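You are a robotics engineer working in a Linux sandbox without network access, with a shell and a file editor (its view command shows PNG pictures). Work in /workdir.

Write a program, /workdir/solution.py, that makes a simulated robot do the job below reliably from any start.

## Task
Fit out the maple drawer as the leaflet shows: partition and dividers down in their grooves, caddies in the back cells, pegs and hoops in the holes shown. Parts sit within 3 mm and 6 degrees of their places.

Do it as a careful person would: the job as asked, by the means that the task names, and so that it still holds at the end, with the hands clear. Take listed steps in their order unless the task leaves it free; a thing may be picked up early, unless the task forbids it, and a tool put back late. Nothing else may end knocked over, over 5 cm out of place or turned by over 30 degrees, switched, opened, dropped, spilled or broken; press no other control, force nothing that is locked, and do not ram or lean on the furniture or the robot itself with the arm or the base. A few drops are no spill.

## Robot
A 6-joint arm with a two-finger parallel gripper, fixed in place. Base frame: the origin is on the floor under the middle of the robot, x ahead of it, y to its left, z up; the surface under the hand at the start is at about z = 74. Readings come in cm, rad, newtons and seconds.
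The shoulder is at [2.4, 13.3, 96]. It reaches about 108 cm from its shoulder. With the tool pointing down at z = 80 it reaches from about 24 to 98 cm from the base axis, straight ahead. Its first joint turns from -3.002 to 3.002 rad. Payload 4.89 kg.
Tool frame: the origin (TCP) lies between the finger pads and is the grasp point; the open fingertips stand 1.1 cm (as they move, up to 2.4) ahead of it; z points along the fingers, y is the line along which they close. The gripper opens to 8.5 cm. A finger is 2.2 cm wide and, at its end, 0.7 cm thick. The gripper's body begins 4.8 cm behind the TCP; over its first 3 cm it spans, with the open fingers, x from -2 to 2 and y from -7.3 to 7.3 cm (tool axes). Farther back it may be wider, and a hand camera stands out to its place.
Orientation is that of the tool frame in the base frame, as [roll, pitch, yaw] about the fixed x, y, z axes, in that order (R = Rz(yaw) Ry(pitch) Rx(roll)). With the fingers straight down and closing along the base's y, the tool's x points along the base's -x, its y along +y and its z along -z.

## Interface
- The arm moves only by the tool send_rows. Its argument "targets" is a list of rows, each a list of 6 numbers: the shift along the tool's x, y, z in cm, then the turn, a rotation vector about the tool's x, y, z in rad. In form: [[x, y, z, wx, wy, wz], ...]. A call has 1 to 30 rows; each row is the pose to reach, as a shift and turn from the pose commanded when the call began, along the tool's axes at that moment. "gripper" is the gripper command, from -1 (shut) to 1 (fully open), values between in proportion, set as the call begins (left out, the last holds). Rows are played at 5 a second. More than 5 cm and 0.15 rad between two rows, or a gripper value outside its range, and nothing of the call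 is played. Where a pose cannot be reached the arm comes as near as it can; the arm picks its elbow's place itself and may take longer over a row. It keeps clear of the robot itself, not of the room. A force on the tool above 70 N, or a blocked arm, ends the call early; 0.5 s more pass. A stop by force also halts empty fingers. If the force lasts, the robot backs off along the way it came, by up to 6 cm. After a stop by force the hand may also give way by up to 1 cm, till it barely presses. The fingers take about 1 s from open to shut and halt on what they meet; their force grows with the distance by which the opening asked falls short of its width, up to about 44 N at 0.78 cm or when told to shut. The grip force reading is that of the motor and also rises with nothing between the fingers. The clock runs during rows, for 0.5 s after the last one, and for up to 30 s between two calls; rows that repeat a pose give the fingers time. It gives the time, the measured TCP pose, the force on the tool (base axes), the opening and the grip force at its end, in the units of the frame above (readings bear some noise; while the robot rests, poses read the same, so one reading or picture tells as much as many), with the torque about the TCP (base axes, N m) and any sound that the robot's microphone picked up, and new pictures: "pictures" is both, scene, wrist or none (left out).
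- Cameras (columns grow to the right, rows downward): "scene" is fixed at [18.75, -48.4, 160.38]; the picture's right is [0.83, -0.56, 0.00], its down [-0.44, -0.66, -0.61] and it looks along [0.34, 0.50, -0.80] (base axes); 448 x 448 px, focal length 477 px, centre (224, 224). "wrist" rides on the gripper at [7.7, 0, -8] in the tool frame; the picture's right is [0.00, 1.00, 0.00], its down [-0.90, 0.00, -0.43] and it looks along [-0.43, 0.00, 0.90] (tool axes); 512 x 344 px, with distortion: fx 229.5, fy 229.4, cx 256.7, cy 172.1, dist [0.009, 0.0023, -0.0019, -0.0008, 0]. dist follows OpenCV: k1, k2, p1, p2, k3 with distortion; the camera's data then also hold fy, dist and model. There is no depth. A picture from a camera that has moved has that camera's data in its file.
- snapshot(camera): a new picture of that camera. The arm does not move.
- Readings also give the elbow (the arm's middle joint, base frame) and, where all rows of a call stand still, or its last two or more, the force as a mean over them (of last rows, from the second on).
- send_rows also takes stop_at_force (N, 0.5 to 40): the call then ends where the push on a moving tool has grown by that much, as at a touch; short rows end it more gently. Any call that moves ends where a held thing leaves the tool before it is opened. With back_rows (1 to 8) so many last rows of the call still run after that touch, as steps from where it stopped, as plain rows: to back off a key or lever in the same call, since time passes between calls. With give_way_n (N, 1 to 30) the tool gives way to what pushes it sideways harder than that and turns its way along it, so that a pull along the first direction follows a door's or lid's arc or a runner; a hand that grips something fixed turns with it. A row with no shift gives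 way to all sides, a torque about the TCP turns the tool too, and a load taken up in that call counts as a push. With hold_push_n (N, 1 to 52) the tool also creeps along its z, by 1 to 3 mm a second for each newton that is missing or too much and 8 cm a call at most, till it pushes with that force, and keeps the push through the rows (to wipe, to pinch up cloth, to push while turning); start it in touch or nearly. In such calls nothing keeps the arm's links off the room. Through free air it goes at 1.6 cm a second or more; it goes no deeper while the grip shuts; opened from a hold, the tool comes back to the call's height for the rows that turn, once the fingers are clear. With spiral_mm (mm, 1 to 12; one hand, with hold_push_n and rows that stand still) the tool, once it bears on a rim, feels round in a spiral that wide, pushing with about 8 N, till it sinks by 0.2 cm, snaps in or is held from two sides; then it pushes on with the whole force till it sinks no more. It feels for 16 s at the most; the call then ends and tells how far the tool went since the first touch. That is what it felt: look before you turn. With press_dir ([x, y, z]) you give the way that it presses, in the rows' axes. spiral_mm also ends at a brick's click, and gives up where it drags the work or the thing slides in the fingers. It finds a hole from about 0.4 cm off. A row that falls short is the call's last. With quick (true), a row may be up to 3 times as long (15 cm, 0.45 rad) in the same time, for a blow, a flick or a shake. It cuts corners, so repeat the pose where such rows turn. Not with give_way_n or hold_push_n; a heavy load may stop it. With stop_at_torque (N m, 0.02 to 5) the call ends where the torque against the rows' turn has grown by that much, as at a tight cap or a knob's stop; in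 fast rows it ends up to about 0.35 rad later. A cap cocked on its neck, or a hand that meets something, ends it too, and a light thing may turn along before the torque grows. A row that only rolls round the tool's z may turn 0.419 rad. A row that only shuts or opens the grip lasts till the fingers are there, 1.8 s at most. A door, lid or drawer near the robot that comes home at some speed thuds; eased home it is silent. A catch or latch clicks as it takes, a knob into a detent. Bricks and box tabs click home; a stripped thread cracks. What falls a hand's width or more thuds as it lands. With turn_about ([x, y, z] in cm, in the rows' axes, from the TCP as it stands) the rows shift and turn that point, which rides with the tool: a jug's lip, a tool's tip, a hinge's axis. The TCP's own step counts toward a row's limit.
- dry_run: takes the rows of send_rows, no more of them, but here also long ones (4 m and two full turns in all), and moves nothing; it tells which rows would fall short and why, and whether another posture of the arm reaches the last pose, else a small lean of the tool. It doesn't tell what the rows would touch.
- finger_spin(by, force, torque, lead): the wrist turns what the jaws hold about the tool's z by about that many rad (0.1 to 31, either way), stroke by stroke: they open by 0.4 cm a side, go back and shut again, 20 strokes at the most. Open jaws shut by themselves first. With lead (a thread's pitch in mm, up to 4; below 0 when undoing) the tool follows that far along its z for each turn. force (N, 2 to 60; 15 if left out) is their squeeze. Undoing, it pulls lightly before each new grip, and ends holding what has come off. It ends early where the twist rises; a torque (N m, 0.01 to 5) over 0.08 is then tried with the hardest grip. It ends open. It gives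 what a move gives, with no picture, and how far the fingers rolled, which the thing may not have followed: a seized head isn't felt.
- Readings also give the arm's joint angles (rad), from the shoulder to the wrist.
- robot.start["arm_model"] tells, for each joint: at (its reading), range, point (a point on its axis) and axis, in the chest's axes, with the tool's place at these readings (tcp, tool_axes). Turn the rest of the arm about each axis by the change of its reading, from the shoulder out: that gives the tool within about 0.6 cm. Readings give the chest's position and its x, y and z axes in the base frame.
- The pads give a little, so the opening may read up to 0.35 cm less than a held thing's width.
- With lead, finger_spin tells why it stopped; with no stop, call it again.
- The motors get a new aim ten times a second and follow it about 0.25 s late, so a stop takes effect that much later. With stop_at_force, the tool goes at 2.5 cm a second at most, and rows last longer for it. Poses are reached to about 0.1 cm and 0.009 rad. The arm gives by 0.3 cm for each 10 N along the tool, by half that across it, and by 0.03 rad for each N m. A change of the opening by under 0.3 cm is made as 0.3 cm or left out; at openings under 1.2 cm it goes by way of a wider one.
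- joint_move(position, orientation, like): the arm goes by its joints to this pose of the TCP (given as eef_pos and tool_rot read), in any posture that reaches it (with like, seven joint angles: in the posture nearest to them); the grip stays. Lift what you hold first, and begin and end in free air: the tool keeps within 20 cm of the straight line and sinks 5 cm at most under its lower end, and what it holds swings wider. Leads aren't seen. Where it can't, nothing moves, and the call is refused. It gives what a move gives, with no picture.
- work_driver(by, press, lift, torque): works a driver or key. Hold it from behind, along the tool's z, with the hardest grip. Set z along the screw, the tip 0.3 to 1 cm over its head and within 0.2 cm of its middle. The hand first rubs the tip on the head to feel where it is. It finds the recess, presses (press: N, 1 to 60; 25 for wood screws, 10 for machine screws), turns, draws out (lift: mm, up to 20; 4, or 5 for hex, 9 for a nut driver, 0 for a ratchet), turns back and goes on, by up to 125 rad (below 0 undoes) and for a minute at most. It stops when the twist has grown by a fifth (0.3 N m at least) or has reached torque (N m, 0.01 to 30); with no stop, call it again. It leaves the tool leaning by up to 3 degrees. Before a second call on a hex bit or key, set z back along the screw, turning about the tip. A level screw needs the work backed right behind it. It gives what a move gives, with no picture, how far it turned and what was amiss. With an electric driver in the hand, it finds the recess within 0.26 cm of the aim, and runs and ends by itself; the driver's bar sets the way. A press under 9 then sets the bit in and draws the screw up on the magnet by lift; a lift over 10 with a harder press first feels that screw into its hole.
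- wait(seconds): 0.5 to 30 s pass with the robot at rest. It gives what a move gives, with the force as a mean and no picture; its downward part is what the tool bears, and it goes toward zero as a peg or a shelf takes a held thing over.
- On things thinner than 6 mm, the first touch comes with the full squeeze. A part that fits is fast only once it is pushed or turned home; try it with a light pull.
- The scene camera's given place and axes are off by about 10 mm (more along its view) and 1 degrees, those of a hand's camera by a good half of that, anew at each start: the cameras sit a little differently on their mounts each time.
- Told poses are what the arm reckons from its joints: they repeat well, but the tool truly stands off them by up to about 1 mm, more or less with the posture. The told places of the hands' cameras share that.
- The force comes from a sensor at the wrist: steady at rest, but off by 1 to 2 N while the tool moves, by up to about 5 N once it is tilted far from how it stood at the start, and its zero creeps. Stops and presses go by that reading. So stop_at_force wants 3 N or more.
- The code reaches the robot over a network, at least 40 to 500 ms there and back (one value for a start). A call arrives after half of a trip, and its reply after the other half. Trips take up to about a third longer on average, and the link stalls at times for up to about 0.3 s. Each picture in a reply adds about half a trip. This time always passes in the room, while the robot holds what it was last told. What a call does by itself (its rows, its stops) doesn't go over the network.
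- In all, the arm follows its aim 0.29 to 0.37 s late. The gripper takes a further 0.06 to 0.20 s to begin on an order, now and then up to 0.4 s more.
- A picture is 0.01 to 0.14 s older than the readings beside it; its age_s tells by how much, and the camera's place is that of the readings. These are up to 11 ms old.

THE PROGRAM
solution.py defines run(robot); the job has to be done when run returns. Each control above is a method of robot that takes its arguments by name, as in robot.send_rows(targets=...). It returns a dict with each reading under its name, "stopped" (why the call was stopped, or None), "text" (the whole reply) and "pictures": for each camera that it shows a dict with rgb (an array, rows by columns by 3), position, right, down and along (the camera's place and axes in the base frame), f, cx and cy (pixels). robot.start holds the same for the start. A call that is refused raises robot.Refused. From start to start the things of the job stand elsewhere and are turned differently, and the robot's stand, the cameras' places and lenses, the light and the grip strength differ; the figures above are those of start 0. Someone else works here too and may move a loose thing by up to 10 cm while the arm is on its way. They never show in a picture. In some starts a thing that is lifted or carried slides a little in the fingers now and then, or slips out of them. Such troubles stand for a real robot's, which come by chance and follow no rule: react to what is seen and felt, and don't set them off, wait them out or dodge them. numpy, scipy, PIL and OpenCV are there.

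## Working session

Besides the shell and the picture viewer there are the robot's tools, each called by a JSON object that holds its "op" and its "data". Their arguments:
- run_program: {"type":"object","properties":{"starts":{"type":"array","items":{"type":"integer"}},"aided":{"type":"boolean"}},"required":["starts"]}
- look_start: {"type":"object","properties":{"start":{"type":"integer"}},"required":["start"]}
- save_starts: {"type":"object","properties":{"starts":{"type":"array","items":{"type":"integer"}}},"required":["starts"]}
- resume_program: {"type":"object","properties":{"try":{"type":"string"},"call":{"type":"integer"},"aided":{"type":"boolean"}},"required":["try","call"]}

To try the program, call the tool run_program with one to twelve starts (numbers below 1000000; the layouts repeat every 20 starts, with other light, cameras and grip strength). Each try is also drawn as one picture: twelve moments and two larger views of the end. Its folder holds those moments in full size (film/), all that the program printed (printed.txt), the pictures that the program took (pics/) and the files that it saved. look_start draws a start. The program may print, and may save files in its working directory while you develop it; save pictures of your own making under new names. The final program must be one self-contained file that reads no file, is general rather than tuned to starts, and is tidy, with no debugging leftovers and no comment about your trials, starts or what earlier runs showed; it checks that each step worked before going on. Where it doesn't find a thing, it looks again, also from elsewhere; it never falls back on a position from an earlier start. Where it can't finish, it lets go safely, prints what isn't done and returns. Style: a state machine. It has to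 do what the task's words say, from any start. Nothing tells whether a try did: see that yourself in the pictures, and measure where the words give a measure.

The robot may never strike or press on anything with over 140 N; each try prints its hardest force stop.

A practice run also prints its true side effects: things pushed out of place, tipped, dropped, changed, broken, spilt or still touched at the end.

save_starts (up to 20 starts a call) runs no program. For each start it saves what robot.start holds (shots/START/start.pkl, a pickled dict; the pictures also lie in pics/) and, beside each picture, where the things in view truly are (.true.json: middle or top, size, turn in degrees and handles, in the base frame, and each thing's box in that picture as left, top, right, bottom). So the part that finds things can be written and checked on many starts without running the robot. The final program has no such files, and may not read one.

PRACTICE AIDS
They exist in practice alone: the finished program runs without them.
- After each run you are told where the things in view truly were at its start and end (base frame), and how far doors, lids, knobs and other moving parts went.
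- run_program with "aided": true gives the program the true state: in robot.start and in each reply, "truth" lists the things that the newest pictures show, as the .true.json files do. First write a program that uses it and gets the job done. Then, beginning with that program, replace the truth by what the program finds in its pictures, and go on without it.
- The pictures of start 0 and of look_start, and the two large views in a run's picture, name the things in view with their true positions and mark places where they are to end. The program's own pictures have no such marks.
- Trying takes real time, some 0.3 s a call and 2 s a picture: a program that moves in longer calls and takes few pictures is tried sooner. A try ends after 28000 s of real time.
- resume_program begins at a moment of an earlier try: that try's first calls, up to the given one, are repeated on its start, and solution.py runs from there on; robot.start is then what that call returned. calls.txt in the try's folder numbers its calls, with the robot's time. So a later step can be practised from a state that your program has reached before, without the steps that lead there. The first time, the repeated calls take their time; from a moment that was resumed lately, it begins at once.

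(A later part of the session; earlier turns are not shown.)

```bash
cd /workdir && cat src/g_world.py
```

```text
# ------------------------------------------------------------------------------ the parts and their places

Grip = collections.namedtuple("Grip", "tool width cost")
Slot = collections.namedtuple("Slot", "kind pose name")
X, Y, Z = np.eye(3)
BOTH_WAYS = [Frame(), level(0, 0, 0, np.pi)]
WIRE = 0.6


def grips(point, closing, width, depths, swings, shifts=(0.0,), approach=-Z, cost=0.0):
    """Tool poses in a part's frame: the fingertips pass the point by a depth, swung about the closing line."""
    found = []
    for depth, swing, shift, side in itertools.product(depths, mirrored(*swings) + [0], shifts, (1, -1)):
        y, z = side * closing, turn(swing * closing) @ approach
        x = cross(y, z)
        place = point + shift * cross(y, approach) + (depth - tip_reach(width)) * z
        found.append(Grip(Frame(place, np.c_[x, y, z]), width,
                          cost + abs(swing) + 1.5 * (depths[0] - depth) + 0.3 * abs(shift - shifts[0])))
    return found


def board_grips(thickness, shift):
    return grips([0, 0, -1.0], Y, thickness, (1.4, 0.5), (0.35, 0.7), (shift, -2.2, 2.2, -6.8, 6.8))


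def board_rescues(shape):
    """Grips for a fallen board: across its height from either face, and by its faces at any edge."""
    (length, thickness, height), found = np.round(shape.size, 1), []
    shifts = [0, *mirrored(2.2, 6.8, length / 2 - 2)]
    for side in (-1, 1):
        found += grips(shape.middle + side * (0.4 - thickness / 2) * -Y, Z, height, (0.25, 0.05, -0.15, -0.35),
                       (0.2, 0.35, 0.5), shifts, -side * Y, 1.0)
        found += grips(shape.middle + side * (height / 2 - 1) * Z, Y, thickness, (1.4, 0.5), (0.35, 0.7, 1.0),
                       shifts, -side * Z, 1.0)
        found += grips(shape.middle + side * (length / 2 - 1) * X, Y, thickness, (1.4,), (0.35, 0.7),
                       mirrored(1.2), -side * X, 1.0)
    return found


def hoop_grips(rolls):
    return [grip for roll in rolls for grip in grips([0, 0, 0], turn(roll * X) @ Y, 1.43, (1.35, 0.6), (0.3, 0.6),
                                                     approach=turn(roll * X) @ -Z, cost=abs(roll))]


def body_grips(point, closing, width, depths, approaches, shifts=(0.0,)):
    return [grip for approach in approaches
            for grip in grips(point, closing, width, depths, (0.25, 0.5), shifts, approach, 1.0)]


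class Kind:
    """A sort of thing.

    colour: its mean and spread beside the table's; rise: how high over the table it rests as supplied;
    holds: grips for putting it in; rescues: further grips for a fallen one; turns: the ways round it fits;
    lies: the ways it can be laid down; entry: how far over its goal it meets its place;
    play: the yaw that its place allows; wobble: its roll in the fingers.
    """

    def __init__(self, shape, colour, rise=0.0, holds=(), rescues=(), turns=BOTH_WAYS, lies=QUARTER_TURNS[1:3],
                 entry=6.1, play=0.0035, wobble=0.001):
        self.shape, self.colour, self.turns, self.lies = shape, colour, turns, lies
        self.entry, self.play, self.wobble = entry, play, wobble
        self.stances = [(np.eye(3), rise)] + [(QUARTER_TURNS[3], 0.06)] * (shape is PEG)
        self.grips = sorted(holds, key=lambda grip: grip.cost)
        self.all_grips = sorted([*holds, *rescues], key=lambda grip: grip.cost)
        self.sames = turns if shape is PEG else [Frame()]

    def squared(self, pose):
        """A round thing that leans is taken to be turned about its own z so that its y is level."""
        if self.shape is not PEG or abs(pose.R[2, 2]) > 0.99:
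            return pose
        return pose @ level(0, 0, 0, np.arctan2(-pose.R[2, 1], -pose.R[2, 0]))

    def rested(self, pose):
        """The nearest pose in which the thing rests."""
        pose = self.squared(pose)
        axes, rise = max(self.stances, key=lambda stance: stance[0][2] @ pose.R[2])
        x, y, _ = pose(self.shape.middle)
        return level(x, y, TABLE_Z + rise, Frame(R=pose.R @ axes.T).yaw) @ self.shape.lying(axes)


PARTITIONS = Kind(PARTITION, ((0.43, -0.16, -0.7), (0.07, 0.12, 0.45)), 0.8, board_grips(1.2, 0),
                  board_rescues(PARTITION), [Frame()])
LONGS = Kind(LONG_DIVIDER, ((0.36, -0.16, -0.1), (0.08, 0.09, 0.45)), 0.8, board_grips(0.8, 0),
             board_rescues(LONG_DIVIDER))
CROSSES = Kind(CROSS_DIVIDER, ((0.58, -0.31, -0.42), (0.08, 0.11, 0.4)), 0.8, board_grips(0.8, 1.3),
               board_rescues(CROSS_DIVIDER))
CADDIES = Kind(CADDY, ((0.14, 0.1, -0.6), (0.055, 0.06, 0.55)), 0.0,
               grips([0, 0, -0.9], Y, 1.2, (1.1, 0.5), (0.3, 0.6, 0.85))
               + grips([0, 0, -0.9], X, 3.4, (0.9, 0.5), (0.3, 0.6, 0.85), cost=2.0),
               body_grips([0, 0, -0.9], Y, 1.2, (0.9, 0), (X, -X))
               + body_grips([0, 0, -1.9], X, 4.7, (1.0, 0.5), (Y, -Y))
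               + body_grips([0, 0, -5.5], X, 5.26, (0.5, -0.7), (Z, Y, -Y))
               + body_grips([0, 0, -5.5], Y, 7.26, (0.3, -0.6), (Z, X, -X))
               + [grip for side in (-1, 1) for point, closing, width, approach, shifts in (
                   ([0, 3.5 * side, -5.5], X, 5.26, Y, [0]), ([0, 3.5 * side, -5.5], Z, 3.8, Y, [0]),
                   ([2.5 * side, 0, -5.5], Z, 3.8, X, mirrored(1.9)))
                  for grip in body_grips(point, closing, width, (1.5, 0.7), [-side * approach], shifts)],
               lies=QUARTER_TURNS[:5], play=0.02)
HOOPS = Kind(HOOP, ((0.19, 0.1, -0.43), (0.045, 0.055, 0.33)), 0.6,
             hoop_grips((0, -0.3, 0.3, -0.6, 0.6, -0.9, 0.9))
             + [grip for side in (-1, 1) for grip in grips([6.45 * side, 0, -2.6], X, WIRE, (0.7, 0.3, 0.05, -0.2),
                                                           (0.4, 0.7, 0.85, 0.95, 1.05, 1.15), cost=3.0)],
             hoop_grips(mirrored(1.2, 1.57, 1.9, 2.3, 2.7, 3.1))
             + [grip for side, z in itertools.product((-6.45, 6.45), (-3, -5.4))
                for grip in body_grips([side, 0, z], X, WIRE, (1.0, 0.5), (Y, -Y))]
             + [grip for x in (-4.2, 4.2) for grip in body_grips([x, 0, 0], Z, WIRE, (1.0, 0.5), (Y, -Y))],
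             entry=0.9, play=0.007, wobble=0.01)
PEGS = Kind(PEG, ((0.44, -0.17, -0.62), (0.08, 0.1, 0.35)), 0.0,
            grips([0, 0, -1.3], Y, 1.97, (0.8,), (0.25, 0.5))
            + grips([0, 0, -2.0], Y, 1.97, (0.6, 0.35, 0.15), (0.5, 0.8, 0.95, 1.1, 1.25), cost=0.5)
            + grips([0, 0, -1.0], Y, 1.97, (0.5, 0.2), (0.25, 0.5), cost=2.5),
            body_grips([0, 0, -3.5], Y, 1.97, (0.8, 0.45), [X], (0, *mirrored(1.5, 2.7)))
            + body_grips([0, 0, -5.5], Y, 1.97, (0.8,), [Z])
            + [grip for skew, roll in itertools.product((0, *mirrored(0.11, 0.22)), (0, 0.13))
               for grip in grips(PEG.middle, turn(roll * Z) @ turn(skew * X) @ Z, 7.25, (0.7, 0.45), (),
                                 (0, *mirrored(0.3, 0.6)), turn(roll * Z) @ X, 3.0 + 5 * abs(skew))],
            [level(0, 0, 0, yaw) for yaw in np.arange(24) * np.pi / 12], QUARTER_TURNS[::3], entry=0.9, play=1.0)
FIXTURES = [Kind(LEAFLET, ((0.19, 0.06, 0.3), (0.06, 0.06, 0.28))),
            Kind(HOOP_BOARD, ((0.23, -0.14, 0.38), (0.04, 0.05, 0.2)))]
BOARDS = [PARTITIONS, LONGS, CROSSES]

# The leaflet's steps in their order, in the drawer's frame.
SLOTS = ([Slot(PARTITIONS, level(0, 9.645, 5.0), "partition")]
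         + [Slot(LONGS, level(0, y, 4.6), "long divider") for y in (16.5, 22.905)]
         + [Slot(CROSSES, level(x, 19.73, 4.6, np.pi / 2), "cross divider") for x in (4.4, -4.4)]
         + [Slot(CADDIES, level(8.65, y, 6.4, np.pi / 2), "caddy") for y in (13.17, 19.7, 26.17)]
         + [Slot(HOOPS, level(x, 0, 7.25, np.pi / 2), "hoop") for x in (10, 6, 2)]
         + [Slot(PEGS, level(x, y, 6.6), "peg") for x in (-2, -10) for y in (6.45, -2.15)])
# Flat tops of the drawer's walls.
RIMS = [level(0, -9.7, RIM), level(0, 29.8, RIM), level(13.26, 10, RIM, np.pi / 2)]
STOCK = collections.Counter(FIXTURES + [slot.kind for slot in SLOTS])


class Part:
    """A thing that has been found. One that lies askew keeps its pictures, as one alone does not place it."""

    def __init__(self, kind, pose, views=()):
        self.kind, self.shape, self.pose, self.views, self.slot = kind, kind.shape, pose, list(views), None

    @property
    def askew(self):
        return bool(self.views)

    @property
    def middle(self):
        return self.pose(self.shape.middle)


# ------------------------------------------------------------------------------ what is known of the table

SEEN = 0.48
# The least edge support and colour share for a thing to be worth another look, and to count as found.
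# The second pair is for fallen things, whose faces may be lit differently.
LIKELY, PLAIN = [(0.36, 0.5), (0.55, -0.3)], [(SEEN, 0.05), (0.66, -0.25)]
RESTING = np.array([0.5, 0.5, 0.03, 0.003, 0.003, 0.1])
ASKEW = np.array([0.5, 0.5, 0.5, 0.1, 0.1, 0.1])
SEATED = np.array([0.2, 0.06, 0.1, 0.002, 0.002, 0.003])
# Ways a part can slip in the fingers: how much less likely that is than a slide downward, its spread along the
# tool's x and z and about its y, and the shifts, slides and swings to start from.
SLIPS = [(0.0, (0.005, 0.15, 0.003), [0], np.arange(0.3, 2.5, 0.2), [0]),
         (0.03, (0.1, 0.02, 0.003), (-0.6, -0.3, 0.3, 0.6), [0], [0]),
         (0.08, (0.3, 0.4, 0.05), [0], np.arange(-0.5, 2.1, 0.5), np.arange(-0.4, 0.41, 0.1))]


def along(axes, spread):
    """A spread of shifts and turns, given along other axes."""
    return np.sqrt(np.reshape(spread, (2, 3)) ** 2 @ axes ** 2).ravel()


def nearest(poses, pose):
    """The one of the poses that is most like a given one."""
    return max(poses, key=lambda other: np.sum(other.R * pose.R) - 0.1 * norm(other.p - pose.p))


class Obstacles:
    """The table and the things on it."""

    def __init__(self, things, floor=TABLE_Z):
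        self.solid, self.floor = solid_of(things), floor
        self.skin = np.concatenate([pose(shape.skin) for shape, pose in things] + [np.zeros((1, 3))])

    def gap(self, shape, pose):
        """About how far a shape at this pose stays from everything."""
        points, skin = pose(shape.skin), pose.local(self.skin)
        skin = skin[(np.abs(skin - shape.middle) < shape.size / 2 + 1.5).all(1)]
        low = points[points[:, 2] < TABLE_Z + 11]
        near = self.solid.near(pose(shape.middle), norm(shape.size) / 2)
        return min(shape.solid.distance(skin).min(initial=9), near.distance(low).min(initial=9),
                   points[:, 2].min() - self.floor)

    @staticmethod
    def cells(points):
        return tuple(np.clip(points[:, :2] + 100.5, 0, 259).astype(int).T)

    def heights(self):
        heights = np.full((260, 260), TABLE_Z, np.float32)
        np.maximum.at(heights, self.cells(self.skin), self.skin[:, 2])
        return ndimage.maximum_filter(heights, 5)

    def rise(self, points):
        """How far these points have to go up to be over everything."""
        return (self.heights[self.cells(points)] - points[:, 2]).max()


class World:
    """The things found so far.

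    lost: places where missing things may be, the latest last; berths: where the boards and hoops stood at first.
    Since a part was last put down, failures: the places and widths of the grips tried on fallen parts;
    blocked: the poses that the tool did not get to for something in its way, or has pushed from.
    """

    def __init__(self):
        self.lens, self.drawer, self.table, self.rack = Lens(), None, None, None
        self.parts, self.lost, self.berths, self.failures, self.blocked = [], [], [], [], []

    def things(self, without=None):
        things = [(DRAWER, self.drawer), (RACK, self.rack)]
        things += [(part.shape, part.pose) for part in self.parts if part is not without]
        return [(shape, pose) for shape, pose in things if pose]

    def screen(self, without=None):
        return solid_of(self.things(without))

    def missing(self, kind):
        return STOCK[kind] - sum(part.kind is kind for part in self.parts)

    def empty_slots(self):
        return [slot for slot in SLOTS if all(part.slot is not slot for part in self.parts)]

    def next_slot(self, part):
        return part.slot or next(slot for slot in self.empty_slots() if slot.kind is part.kind)

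    def in_drawer(self, part):
        return (np.abs(self.drawer.local(part.middle) - DRAWER.middle) < DRAWER.size / 2)[:2].all()

    def without(self, parts):
        other = copy.copy(self)
        other.parts = [part for part in self.parts if part not in parts]
        return other

    def goals(self, slot):
        return [self.drawer @ slot.pose @ way for way in slot.kind.turns]

    def seated(self, pose, slot):
        """Whether a pose is that of a slot."""
        goal = nearest(self.goals(slot), pose)
        if slot.kind is PEGS:
            return norm(pose(PEG.middle) - goal(PEG.middle)) < 0.55 and pose.R[2, 2] > 0.996
        return norm(pose.p - goal.p) < 0.35 and norm(goal.step_to(pose)[3:]) < 0.08

    def seat(self, part, slot):
        part.slot, part.pose, part.views = slot, nearest(self.goals(slot), part.pose), []

    def forget(self, part):
        self.parts.remove(part)
        self.suspect(part.middle)

    def suspect(self, point):
        self.lost = [other for other in self.lost if norm((other - point)[:2]) > 8] + [point]

    def track_drawer(self, views):
        """Follow the drawer, and the parts in it; False if the pictures show that it is not where it was."""
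        screen = solid_of(self.things()[1:])
        pose = fit_edges(views, DRAWER, self.drawer, [0.5, 0.5, 0, 0, 0, 0.03], (6, 3, 2), screen)
        matches = [match_holes(view, pose, 0.25) for view in views]
        hits, by_holes = edge_hits(views, DRAWER, pose, screen), sum(len(match.holes) for match in matches) >= 8
        log("   drawer edges", self.drawer.step_to(pose)[[0, 1, 5]] * [1, 1, 1000], "sup %.2f n %d" % (edge_support(views, DRAWER, pose, screen), len(hits)), [len(m.holes) for m in matches], pose.step_to(fit_holes(matches, pose))[[0, 1, 5]] * [1, 1, 1000] if by_holes else "")  #dev
        if len(hits) > 40 and hits.mean() < (0.4 if by_holes or len(views) == 1 else 0.62):
            return False
        if by_holes or len(hits) > 40:
            self.move_drawer(fit_holes(matches, pose) if by_holes else pose)
        return True

    def move_drawer(self, pose):
        for part in self.parts:
            if part.slot:
                part.pose = pose @ self.drawer.inverse() @ part.pose
        self.drawer = pose

    def find_drawer(self, views):
        pose = best_drawer(views, [pose for view in views for pose, _ in grid_guesses(view)])
        if pose:
            self.move_drawer(pose)
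        return bool(pose) and self.track_drawer(views)

    def track(self, part, views, earlier=(), least=0.42):
        """Follow a part in new pictures, with the help of earlier ones; False if they show that it has gone."""
        screen = self.screen(part)
        spread = ASKEW if part.askew else along(part.pose.R, RESTING)
        both = [*(part.views or earlier), *views]
        pose = fit_edges(both, part.shape, part.pose, spread, (7, 4, 2), screen)
        hits, colour = edge_hits(views, part.shape, pose, screen), colour_share(views, part.kind, pose, screen)
        log("   track", nm(part), "sup %.2f col %.2f n %d" % (hits.sum() / max(len(hits), 1), colour, len(hits)), "step", pose.p - part.pose.p, "%.3f" % norm(part.pose.step_to(pose)[3:]), "err", terr(part, pose))  #dev
        if len(hits) < 35:
            return True
        if part.kind is PEGS: log("     pin", "%.1f %.1f" % (pin_votes(both, pose, screen), pin_votes(both, pose @ PEG.turned(HALF_TURNS[2]), screen)))  #dev
        if hits.mean() + 0.1 * colour < least or part.kind is PEGS and reversed_peg(both, pose, screen):
            return False
        part.pose = part.kind.squared(pose)
        if part.askew:
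            part.views = (part.views + views)[-6:]
            self.brought_to_rest(part)
        return True

    def fit_seated(self, part, slot, views):
        return fit_edges(views, part.shape, nearest(self.goals(slot), part.pose), SEATED, (5, 3, 2), self.screen(part))

    def sits(self, part, slot, views):
        """Whether the pictures show a part in a slot. Several of them also tell whether it is all the way down."""
        screen, pose = self.screen(part), self.fit_seated(part, slot, views)
        support, colour = edge_support(views, part.shape, pose, screen), colour_share(views, part.kind, pose, screen)
        log("   sits", nm(part), "sup %.2f col %.2f" % (support, colour), (self.drawer @ slot.pose).local(pose.p))  #dev
        if len(views) > 1:
            other = fit_edges(views, part.shape, pose.raised(0.5), ASKEW, (5, 3, 2), screen)
            log("     or", "sup %.2f" % edge_support(views, part.shape, other, screen), pose.step_to(other))  #dev
            if not self.seated(other, slot) and edge_support(views, part.shape, other, screen) > support + 0.15:
                return False
        if part.kind is PEGS and reversed_peg(views, pose, screen):
            return False
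        if part.kind in (HOOPS, PEGS):
            return support > 0.33 and support + 0.2 * colour > 0.42
        if len(views) > 1:
            return support > 0.33 and colour > -0.5
        return support > (0.62 if part.kind in BOARDS else 0.33) and colour > -0.85

    def in_sight(self, part, views):
        return len(edge_hits(views, part.shape, part.pose, self.screen(part))) > 60

    def confirm(self, part, views):
        if not self.in_sight(part, views):
            return True
        return self.sits(part, part.slot, views) if part.slot else self.track(part, views)

    def update(self, views, around=None, lenient=False):
        """Check what the pictures should show and look for what is missing; only around a point if one is given.

        Fallen things are looked for only near where they went missing, since other things may look like them.
        """
        if not self.track_drawer(views):
            self.find_drawer(views)
        near = [part for part in self.parts
                if around is None or part.shape.solid.distance(part.pose.local(around))[0] < 20]
        for part in [part for part in near if not self.confirm(part, views)]:
            self.forget(part)
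        for kind in (3 if around is None else 2) * list(STOCK):
            if self.missing(kind):
                self.find(kind, views, around, False)
            self.find_rack()
        for point, kind in itertools.product(self.lost[-4:] if around is None else [around], STOCK):
            if self.missing(kind) and kind not in FIXTURES and self.lost:
                self.find(kind, views, point, True, lenient)
        for slot in self.empty_slots():
            part = Part(slot.kind, self.goals(slot)[0])
            if self.missing(slot.kind) and self.in_sight(part, views) and self.sits(part, slot, views):
                self.seat(part, slot)
                self.parts.append(part)

    def find_rack(self):
        """The rack is told by the five boards that stand in it."""
        boards = [part for part in self.parts if part.kind in BOARDS and not part.slot]
        if not self.rack and len(boards) == 5:
            yaw = np.angle(np.sum([np.exp(2j * part.pose.yaw) for part in boards])) / 2
            self.rack = level(*np.mean([part.middle[:2] for part in boards], 0), TABLE_Z, yaw)
            self.berths += [(part.shape, self.rack @ level(0, 4.2 * round(self.rack.local(part.middle)[1] / 4.2), 0.8))
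                            for part in boards]

    def supported(self, part):
        """Whether a part is over the table and rests on it or on other things."""
        return self.table.holds(part.middle) and abs(Obstacles(self.things()).gap(part.shape, part.pose)) < 0.9

    def find(self, kind, views, around, askew, lenient=False):
        """Add the missing things of a kind that the pictures show, the plainest first; if lenient, likely ones too."""
        search = Search([Clues(view, self.things(), askew and self.table) for view in views], kind, askew)
        poses = search.candidates(self.table.cloud(around, np.inf if kind in FIXTURES else 112, 16 if askew else 10))
        poses += [self.goals(slot)[0] for slot in self.empty_slots() if askew and slot.kind is kind]
        found = list(filter(None, (self.polished(search, views, pose) for pose in poses)))
        while found and self.missing(kind):
            screen = self.screen()
            found = [part for part in found if np.mean(screen.distance(part.pose(kind.shape.probes[0])) < 0) < 0.15
                     and (kind in FIXTURES or self.supported(part))]
            merits = np.reshape([search.merits(part.pose, screen) for part in found], (-1, 2))
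            log("  find", nm(Part(kind, None)), askew, *["%.2f,%.2f/%.1f" % (*m, norm(terr(p, p.pose))) + "*" * int(p.askew) for m, p in sorted(zip(merits, found), key=lambda e: -e[0] @ [1, .4])[:4]])  #dev
            likely, plain = (merits @ [1, 0.4] * (merits[:, None] > least[:1 + askew]).all(2).any(1)
                             for least in (LIKELY, LIKELY if lenient else PLAIN))
            if not plain.any():
                if askew and likely.any():
                    self.suspect(found[likely.argmax()].middle)
                return
            part = found.pop(plain.argmax())
            slots = [slot for slot in self.empty_slots() if slot.kind is kind and self.seated(part.pose, slot)]
            if slots:
                self.seat(part, slots[0])
            self.parts.append(part)

    def polished(self, search, views, pose):
        """A guess as a part, fitted to the edges and turned the right way round."""
        kind, shape, screen = search.kind, search.shape, self.screen()

        def fitted(start, spread, reaches=(3, 2)):
            return fit_edges(views, shape, start, spread, reaches, screen)

        def evidence(other):
            sunk = max(TABLE_Z - 0.25 - other(shape.skin)[:, 2].min(), 0)
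            return (edge_hits(views, shape, other, screen) - 0.4 - 0.1 * sunk).sum() + 2 * other.R[2, 2]

        pose = fitted(pose, ASKEW if search.fallen else along(pose.R, RESTING))
        if edge_support(views, shape, pose, screen) < 0.7 * SEEN:
            return None
        pose = max((fitted(pose @ shape.turned(axes), ASKEW) for axes in HALF_TURNS),
                   key=lambda other: evidence(other) + (kind is PEGS and 20 * pin_votes(views, other, screen)))
        for _ in range(3 * search.fallen):
            steps = RANDOM.normal(size=(4, 6)) * np.r_[0.4, 0.4, 0.4, 0.7 / shape.radii]
            starts = [(pose @ shape.turned(turn(step[3:]))).shifted(step[:3]) for step in steps]
            pose = max([pose] + [fitted(start, 2 * ASKEW, (7, 4, 3, 2)) for start in starts], key=evidence)
        if kind is PARTITIONS and pose.R[2, 2] < 0:
            pose = pose @ shape.turned(HALF_TURNS[2])
        part = self.brought_to_rest(Part(kind, kind.squared(pose), views))
        unexpected = part.askew and not search.fallen and kind not in FIXTURES
        return None if unexpected and edge_support(views, shape, pose, screen) < 0.62 else part

    def brought_to_rest(self, part):
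        """Take a part that seems askew to rest as usual, if its pictures bear that out nearly as well."""
        screen, pose = self.screen(part), part.kind.rested(part.pose)
        pose = fit_edges(part.views, part.shape, pose, along(pose.R, RESTING), (3, 2), screen)
        loose, resting = (edge_support(part.views, part.shape, other, screen) for other in (part.pose, pose))
        if resting > loose - 0.1:
            part.pose, part.views = pose, []
        return part

    def track_swivel(self, part, view):
        """Follow a hoop that may have turned about the wire or the sleeve that the fingers hold."""
        pads, screen = part.pose.local(view.tool(2 * Z)), self.screen(part)
        line, axis, _ = min(HOOP.rods, key=lambda rod: norm(rod[0] - pads).min())
        swivel, spread = 0.05 * np.r_[cross(line[0], axis), axis], [0.1] * 3 + [0.01] * 3

        def fitted(sag):
            pose = fit_edges([view], HOOP, part.pose @ hinged(line[0], sag * axis), spread, (5, 3, 2), screen, swivel)
            return (edge_hits([view], HOOP, pose, screen) - 0.25).sum() - 8 * abs(sag), pose

        merit, pose = max(map(fitted, np.arange(-20, 21) * 0.06), key=lambda fit: fit[0])
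        log("   swivel", part.pose.step_to(pose)[3:], "%.0f" % merit, "err", terr(part, pose))  #dev
        if merit > 5:
            part.pose = pose

    def track_held(self, part, view, loose, shifted=False):
        """Follow a part in the fingers; False if it is not seen.

        It may always have slid down, sideways too if it is said to have shifted, and a loose one may also have swung.
        """
        if loose and part.kind is HOOPS:
            self.track_swivel(part, view)
        hold, screen = view.tool.inverse() @ part.pose, self.screen(part)

        def fitted(shift, slide, swing, slack):
            start = (view.tool.nudged([shift, 0, 0, 0, swing, 0]) @ hold).raised(-slide)
            spread = along(hold.R, [slack[0], 0.15, slack[1], part.kind.wobble, slack[2], part.kind.wobble])
            pose = fit_edges([view], part.shape, start, spread, (5, 3, 2), screen)
            crosswise = edge_hits([view], part.shape, pose, screen, 0.7)
            merit = edge_support([view], part.shape, pose, screen) + (crosswise.sum() + 0.8) / (len(crosswise) + 2)
            return merit / 2, pose

        best = firm = fitted(0, 0, 0, (0.15, 0.15, 0.03) if loose else (0.02, 0.02, 0.003))
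        notes = [best]  #dev
        for doubt, slack, *starts in SLIPS[:3 if loose else 2 if shifted else 1]:
            merit, pose = max((fitted(*start, slack) for start in itertools.product(*starts)), key=lambda fit: fit[0])
            notes.append((merit, pose))  #dev
            merit -= doubt + np.clip(0.16 * norm(pose(part.shape.foot) - firm[1](part.shape.foot)), 0.085, 0.24)
            if merit > best[0]:
                best = merit, pose
        log("   held", nm(part), *["%s%.2f %s" % ("*" * (p is best[1]), s, ((view.tool.inverse() @ p @ hold.inverse()).step_to(Frame()) * [-1, -1, -1, -1000, -1000, -1000])[[0, 1, 2, 4]]) for s, p in notes], "err", terr(part, best[1]))  #dev
        self.notes = notes  #dev
        if best[0] > 0.27:
            part.pose = best[1]
        return best[0] > 0.27
```

```bash
cd /workdir && cat src/h_plan.py
```

```text
# ------------------------------------------------------------------------------ planning

HOVER, WIDEST = 6.5, 8.5
SIGHT = np.array([-0.3, 0.0, 0.954])
Plan = collections.namedtuple("Plan", "cost part grip pick opening aside", defaults=[None] * 5)
Shove = collections.namedtuple("Shove", "part start end drags")


def fits_round(shape, grip, opening):
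    """Whether the hand stays clear of the shape that it is to grip, both open and till it is nearly shut on it."""
    def gap(hand):
        return min(shape.solid.distance(grip.tool(hand.skin)).min(),
                   hand.solid.distance(grip.tool.local(shape.skin)).min())

    return gap(hand_shape(round(opening, 1))) > 0.15 and gap(hand_shape(round(grip.width + 0.3, 1))) > -0.05


def remembered(items):
    """An iterator whose copies share what has been worked out once."""
    return itertools.tee(items, 1)[0]


class Planner:
    """Chooses grips and ways that the arm reaches and that keep clear of things; with a slack, less strictly."""

    def __init__(self, arm, world, slack=0.0):
        self.arm, self.world, self.slack = arm, world, slack

    def bolder(self):
        return Planner(self.arm, self.world, 0.3)

    def untried(self, tool):
        """Whether a pose puts the fingers elsewhere than where they have been in vain."""
        return not any(norm(tool.p - other.p) < 1.2 and np.abs(np.diag(tool.R.T @ other.R)).min() > 0.98
                       for other in self.world.blocked)

    def strain(self, tool, lift):
        """How far the wrist has to roll for a pose of the tool; infinite if the arm cannot work there."""
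        if not all(self.arm.reaches(pose, 0.7 - self.slack) for pose in (tool, tool.backed(HOVER), tool.raised(lift))):
            return np.inf
        return 0.04 * self.arm.posture(tool)[1] ** 2

    def crowding(self, tool, widths, obstacles):
        """How near the hand comes to things at a pose and on its way there; infinite if it would touch."""
        gap = np.inf
        for width, back in [(width, 0) for width in widths] + [(max(widths), back) for back in (2, 4.3, HOVER)]:
            gap = min(gap, obstacles.gap(hand_shape(round(width, 1)), tool.backed(back)))
            if gap < 0.1 - self.slack:
                return np.inf
        wrist = self.arm.wrist_points(tool)
        if min(obstacles.solid.distance(wrist).min(), wrist[:, 2].min() - TABLE_Z) < 7.5 - 2 * self.slack:
            return np.inf
        return 1.5 * max(1.2 - gap, 0) ** 2

    def best_tool(self, tools, widths, obstacles, lift, bound):
        """The cost and the pose of the best of these tool poses, if it costs less than the bound."""
        best = bound, None
        leans = np.arccos(np.clip([-tool.R[2, 2] for tool in tools], -1, 1))
        costs = 2 * leans ** 2 + 0.5 * leans + [0.08 * (3 - np.sum(tool.R * self.arm.aim.R)) for tool in tools]
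        for index in np.argsort(costs):
            tool, cost = tools[index], costs[index]
            if cost < best[0] and leans[index] < 1.3 + self.slack / 4:
                cost += self.strain(tool, lift)
                cost += self.crowding(tool, widths, obstacles) if cost < best[0] else 0
                best = (cost, tool) if cost < best[0] else best
        return best

    def place(self, part, hold, width, goals, obstacles=None, bound=np.inf):
        """The cost and the tool's pose for putting a part, held this way, on the best of the goals."""
        tools = [goal @ hold.inverse() for goal in goals]
        tools = [tool for tool in tools if tool.R[2] @ CAMERA_ON_TOOL > 3 - 3 * self.slack]
        obstacles = obstacles or Obstacles(self.world.things(part))
        return self.best_tool(tools, [min(width + 1, WIDEST)], obstacles, part.kind.entry + 2, bound)

    def take(self, part, pose, grip, obstacles, bound=np.inf):
        """The best plan for closing the fingers on a part in a pose with a given grip; or None."""
        best, tools = Plan(bound), list(filter(self.untried, (pose @ way @ grip.tool for way in part.kind.sames)))
        if not tools or sum(width == grip.width and norm(place - pose(part.shape.middle)) < 3
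                            for place, width in self.world.failures) > 2:
            return None
        for spare, extra in ((2.0, 0.0), (1.1, 0.8)):
            opening, least = min(grip.width + spare, WIDEST), grip.cost + extra
            if least < best.cost:
                cost, tool = self.best_tool(tools, [opening, grip.width], obstacles, 3, best.cost - least)
                if tool and fits_round(part.shape, grip, opening):
                    best = Plan(least + cost, part, grip, tool, opening)
        return best if best.part else None

    def pick(self, part, goals, grips, pose=None):
        """The best plan for taking a part, as it is or from another pose, to one of the goals; or None."""
        best, obstacles = Plan(np.inf), Obstacles(self.world.things(part))
        for grip in grips:
            plan = grip.cost < best.cost and self.take(part, pose or part.pose, grip, obstacles, best.cost)
            if plan:
                cost, end = self.place(part, grip.tool.inverse(), grip.width, goals, obstacles, best.cost - plan.cost)
                best = plan._replace(cost=plan.cost + cost) if end else best
        return best if best.part else None

    def berths(self, part):
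        """Poses in the places that parts came from: as supplied, and for a board in the rack also on its end."""
        shape, others = part.shape, Obstacles(self.world.things(part)[2:])
        slots = [slot for owner, slot in self.world.berths if abs(owner.size[1] - shape.size[1]) < 0.1]
        upright = [shape.lying(axes) for axes in HALF_TURNS[:2]]
        if part.kind not in BOARDS:
            poses = [slot @ pose for slot in slots for pose in upright]
            return [pose for pose in poses if others.gap(shape, pose.raised(1.8)) > 0.7], []
        slots = sorted(slots, key=lambda slot: -others.gap(shape, slot.raised(1) @ upright[0]))[:1]
        on_end = [shape.lying(QUARTER_TURNS[3] @ axes).shifted(end * X) for axes in HALF_TURNS for end in (-6.4, 6.4)]
        return [[slot @ pose for slot in slots for pose in poses if others.gap(shape, slot @ pose) > 0.7]
                for poses in (upright, on_end)]

    def clearings(self, part, lies):
        """Poses of a part that lies in one of these ways, at the two places with the most room around them."""
        table, obstacles, poses = self.world.table, Obstacles(self.world.things(part)), []
        points = table.points[np.abs(norm((table.points - self.arm.shoulder)[..., :2]) - 60) < 17]
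        room = np.minimum(0.7 * table.room(points), obstacles.solid.distance(points + 0.5 * UP))
        for _ in range(2):
            point = points[room.argmax()]
            room[norm(points - point) < 20] = 0
            poses += [level(*point, yaw) @ part.shape.lying(axes) for axes in lies for yaw in np.arange(8) * np.pi / 4]
        return [pose for pose in poses if obstacles.gap(part.shape, pose.raised(1.0)) > 0.95
                and table.room(pose(part.shape.skin)).min() > 2]

    def asides(self, part):
        """Yields lists of poses to put a part down in: one move from its slot, two moves, flat, as it is."""
        kind, (upright, on_end), clearings = part.kind, self.berths(part), self.clearings(part, part.kind.lies)

        def leading_to(ends, grips, poses):
            return [pose @ way for pose in poses if ends and self.pick(part, ends, grips, pose) for way in kind.sames]

        goals, ready = self.world.goals(self.world.next_slot(part)), []
        for poses in (upright, on_end if kind in BOARDS else clearings):
            poses = leading_to(goals, kind.grips, poses)
            ready += poses
            yield poses
        yield on_end if kind in BOARDS else leading_to(ready, kind.all_grips, clearings * (kind is not PEGS))
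        yield [pose @ way for pose in clearings for way in kind.sames]
        yield self.clearings(part, [part.pose.R])

    def open_grips(self, part, pose):
        """The grips with which the fingers get round a part in a pose."""
        obstacles = Obstacles(self.world.things(part))
        return (grip for grip in part.kind.all_grips if self.take(part, pose, grip, obstacles))

    def detour(self, part, asides, pose=None):
        """A plan for putting a part aside, as it is or from another pose; or None."""
        grips = list(self.open_grips(part, pose or part.pose))
        for poses in copy.copy(asides) if grips else []:
            plan = poses and self.pick(part, poses, grips, pose)
            if plan:
                return plan._replace(aside=poses)
        return None

    def slides(self, part, way, things=None):
        """Whether a part can go this way without pressing into what it touches or meeting anything else."""
        for thing in self.world.things(part) if things is None else things:
            obstacle = Obstacles([thing], -np.inf)
            gaps = [obstacle.gap(part.shape, part.pose.shifted(shift)) for shift in spaced(0 * way, way, 0.6)]
            if min(gaps) < (0.4 if gaps[0] > 0.7 else min(gaps[0], 0) - 0.25):
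                return False
        return True

    def neighbours(self, part):
        """The caddies, hoops and pegs near a part that may be moved for its sake, the nearest first."""
        gaps = {other: other.shape.solid.distance(other.pose.local(part.pose(part.shape.skin))).min()
                for other in self.world.parts if other.kind in (CADDIES, HOOPS, PEGS) and other is not part
                and (self.world.in_drawer(part) or not other.slot)}
        return [other for other in sorted(gaps, key=gaps.get) if gaps[other] < 9]

    def put_away(self, others, part):
        """A plan for putting one of the others aside, the first that can be, well clear of a part; or None."""
        near = Obstacles([(part.shape, part.pose)], -np.inf)

        def asides(other):
            return ([pose for pose in poses if near.gap(other.shape, pose) > 5] for poses in self.asides(other))

        return next(filter(None, (self.detour(other, remembered(asides(other))) for other in others)), None)

    def make_room(self, part, method):
        """A plan for putting aside a neighbour, so that a method of the planner will work for the part; or None."""
        near = self.neighbours(part)
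        for count in range(len(near)):
            if method(Planner(self.arm, self.world.without(near[:count + 1]))):
                return self.put_away(near[count::-1], part)
        return None

    def passes(self, start, end, obstacles):
        """Whether the shut hand can go straight from one pose to another."""
        return all(self.strain(pose, 0) + self.crowding(pose, [0.0], obstacles) < np.inf
                   for pose in [start] + self.arm.between(start, end, 1.5, 1))

    def roll(self, part, way):
        """A plan for rolling a flat peg this way, as far as the fingertips stay on it; or None."""
        obstacles, axis = Obstacles(self.world.things(part)), part.pose.R[:, 2]
        for behind, lean, shift, half in itertools.product((1.9, 1.3, 0.8), (0, 0.15, 0.3), (0, -1.5, 1.5), (0, np.pi)):
            tilt = turn(lean * cross(UP, way))
            touch = Frame(part.pose(PEG.pivot) + shift * axis + tilt @ ((1.1 - behind) * way + 0.98 * UP),
                          tilt @ hand_axes(np.arctan2(way[1], way[0]) + half)).backed(tip_reach(0))
            end = touch.shifted(2 * (behind - 0.15) * way)
            if self.passes(touch, end, obstacles):
                return self.slides(part, way) and Shove(part, touch.backed(1.2), end.backed(1.2), True)
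        return None

    def roll_free(self, part):
        """A plan for rolling a flat peg toward the nearest place where the fingers can get round it; or None."""
        if part.kind is not PEGS or abs(part.pose.R[2, 2]) > 0.15:
            return None
        bare, ahead = Planner(self.arm, self.world.without(self.neighbours(part))), unit(cross(part.pose.R[:, 2], UP))
        ways = (side * length * ahead for length in np.arange(1.0, 10.0) for side in (-1, 1))
        way = next((unit(way) for way in ways
                    if bare.slides(part, way) and next(bare.open_grips(part, part.pose.shifted(way)), None)), None)
        if way is None:
            return None
        return self.roll(part, way) or self.make_room(part, lambda planner: planner.roll(part, way))

    def stroke(self, part, way, drags):
        """A plan for moving a part this way with the shut fingers, pushing from behind or dragging from above."""
        obstacles, alone = Obstacles(self.world.things(part)), Obstacles([(part.shape, part.pose)])
        hand, heading, toward = hand_shape(0.0), np.arctan2(way[1], way[0]), -UP if drags else unit(way)
        middle, standing = part.pose(part.shape.pivot), part.kind in BOARDS and abs(part.pose.R[2, 2]) > 0.8
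        depths = [0] if drags else [0.7, 0.2, -1.6] if standing else [0.7, 0.2]
        quarters = (0, 2, 1, 3) if drags and standing else (1, 3, 0, 2)
        for aside, lean, depth, quarter in itertools.product((0, 0.5, -0.5), (0, 0.28, -0.28), depths, quarters):
            axes = turn(lean * toward) @ hand_axes(heading + quarter * np.pi / 2)
            tool = Frame(middle + aside * unit(cross(UP, way)), axes).backed(tip_reach(0) - depth)
            poses = (tool.shifted(-back * toward) for back in np.arange(16, -0.3, -0.3))
            touch = next((pose for pose in poses if alone.gap(hand, pose) < 0.1), None)
            start = touch and touch.shifted(-1.2 * toward)
            if start and self.untried(start) and self.passes(start, touch.shifted(way), obstacles):
                return Shove(part, start, touch.shifted(way), drags)
        return None

    def climb(self, part):
        """A plan for dragging a board that lies tilted against something low up onto it; or None."""
        upward = part.pose.R[:, 2] * np.sign(part.pose.R[2, 2])
        if part.kind in BOARDS and 0.3 < upward[2] < 0.8 and self.slides(part, 3 * upward):
            return self.stroke(part, 4 * upward, True)
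        return None

    def shoves(self, part):
        """Yields plans for moving a part along the ground, each with the pose that it leads to."""
        longest = part.pose.R[:, part.shape.size.argmax()]
        flat = part.kind in BOARDS and abs(part.pose.R[2, 1]) > 0.55
        for lengths, eighths in itertools.product(((6, 9.5, 13), (4.5, 3, 1.8)), ((0, 4), (2, 6, 1, 3, 5, 7))):
            for length, eighth in itertools.product(lengths, eighths):
                way = length * spin(np.arctan2(longest[1], longest[0]) + eighth * np.pi / 4) @ X
                if self.world.table.room(part.middle[None] + way)[0] > 7 and self.slides(part, way):
                    drags = flat or part.kind in BOARDS and eighth in (0, 4)
                    shove = self.stroke(part, way, False) or drags and self.stroke(part, way, True)
                    if shove:
                        yield shove, part.pose.shifted(way)

    def options(self, part):
        """Yields a plan for a part, or None, for each way of getting at it, from the simplest on."""
        slot, asides, shoves = self.world.next_slot(part), remembered(self.asides(part)), remembered(self.shoves(part))
        above = (other for other in self.neighbours(part) if not self.slides(part, 8 * UP, [(other.shape, other.pose)]))
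        yield part.askew and self.put_away(above, part)
        yield slot is self.world.empty_slots()[0] and self.pick(part, self.world.goals(slot), part.kind.grips)
        yield self.detour(part, asides)
        yield next((shove for shove, pose in copy.copy(shoves) if self.detour(part, asides, pose)), None)
        yield self.make_room(part, lambda planner: planner.detour(part, asides))
        yield self.roll_free(part)
        yield self.bolder().detour(part, asides)
        others = [shove for shove, _ in shoves]
        yield self.climb(part) or others and others[RANDOM.integers(len(others))]

    def plan(self, parts):
        """The simplest plan for one of these parts. Those in the drawer come first, those under others last."""
        def urgency(part):
            return not self.world.in_drawer(part), not self.slides(part, 6 * UP)

        def distance(part):
            return norm(part.middle - self.world.drawer(self.world.next_slot(part).pose.p))

        parts = sorted(parts, key=lambda part: (urgency(part), not part.askew, distance(part)))
        for _, group in itertools.groupby(parts, urgency):
            group = list(group)  #dev
            for plans in itertools.zip_longest(*map(self.options, group)):
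                log("   chose", *["%s %s %s" % (p.middle, p.pose.R[2], bool(q)) for p, q in zip(group, plans) if q or p.askew])  #dev
                if any(plans):
                    return next(filter(None, plans))
        return None

    def uprighting(self, hoop):
        """Tool poses that stand a held hoop up about its feet, so that its free leg cannot sag; if there is room."""
        axis, obstacles = hoop.pose.R[:, 2], Obstacles(self.world.things(hoop))
        poses = [hinged(hoop.pose(HOOP.foot), swing * unit(cross(axis, UP))).raised(0.8) @ self.arm.aim
                 for swing in np.linspace(0, angle(axis, UP), 16)]
        return poses * all(self.strain(pose, 0) + self.crowding(pose, [WIRE], obstacles) < np.inf for pose in poses)

    def route(self, end, held=None):
        """Waypoints that take the hand, and a part in it, over everything to a pose."""
        start, obstacles = self.arm.aim, Obstacles(self.world.things(held))
        body = np.concatenate([hand_shape(width).skin for width in (0.0, WIDEST)])
        if held:
            body = np.concatenate([body, self.arm.pose.local(held.pose(held.shape.skin))])
        height = min(start.p[2], end.p[2])
        for _ in range(4):
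            over = [self.arm.drawn_in(pose.at_height(max(height, pose.p[2]))) for pose in (start, end)]
            path = [over[0]] + self.arm.between(*over, 2.0, 0.1)
            rises = [pose.p[2] + obstacles.rise(pose(body)) + 2.6 for pose in path]
            if all(rise < pose.p[2] + 0.3 for rise, pose in zip(rises, path)):
                break
            height = max(rises)
        return over

    def viewpoint(self, eye, target, yaw):
        """A pose of the tool that puts the camera at the eye, or as near as it gets, looking at the target."""
        inward = unit((self.arm.shoulder - eye) * [1, 1, 0])
        for way in range(0, 60, 2):
            place, axes = eye + way * inward, hand_axes(yaw)
            sight, wanted = axes @ SIGHT, unit(target - place)
            axes = turn(unit(cross(sight, wanted)) * angle(sight, wanted)) @ axes
            pose = Frame(place - axes @ CAMERA_ON_TOOL, axes)
            if self.arm.reaches(pose, 1.5):
                return pose
        return None
```

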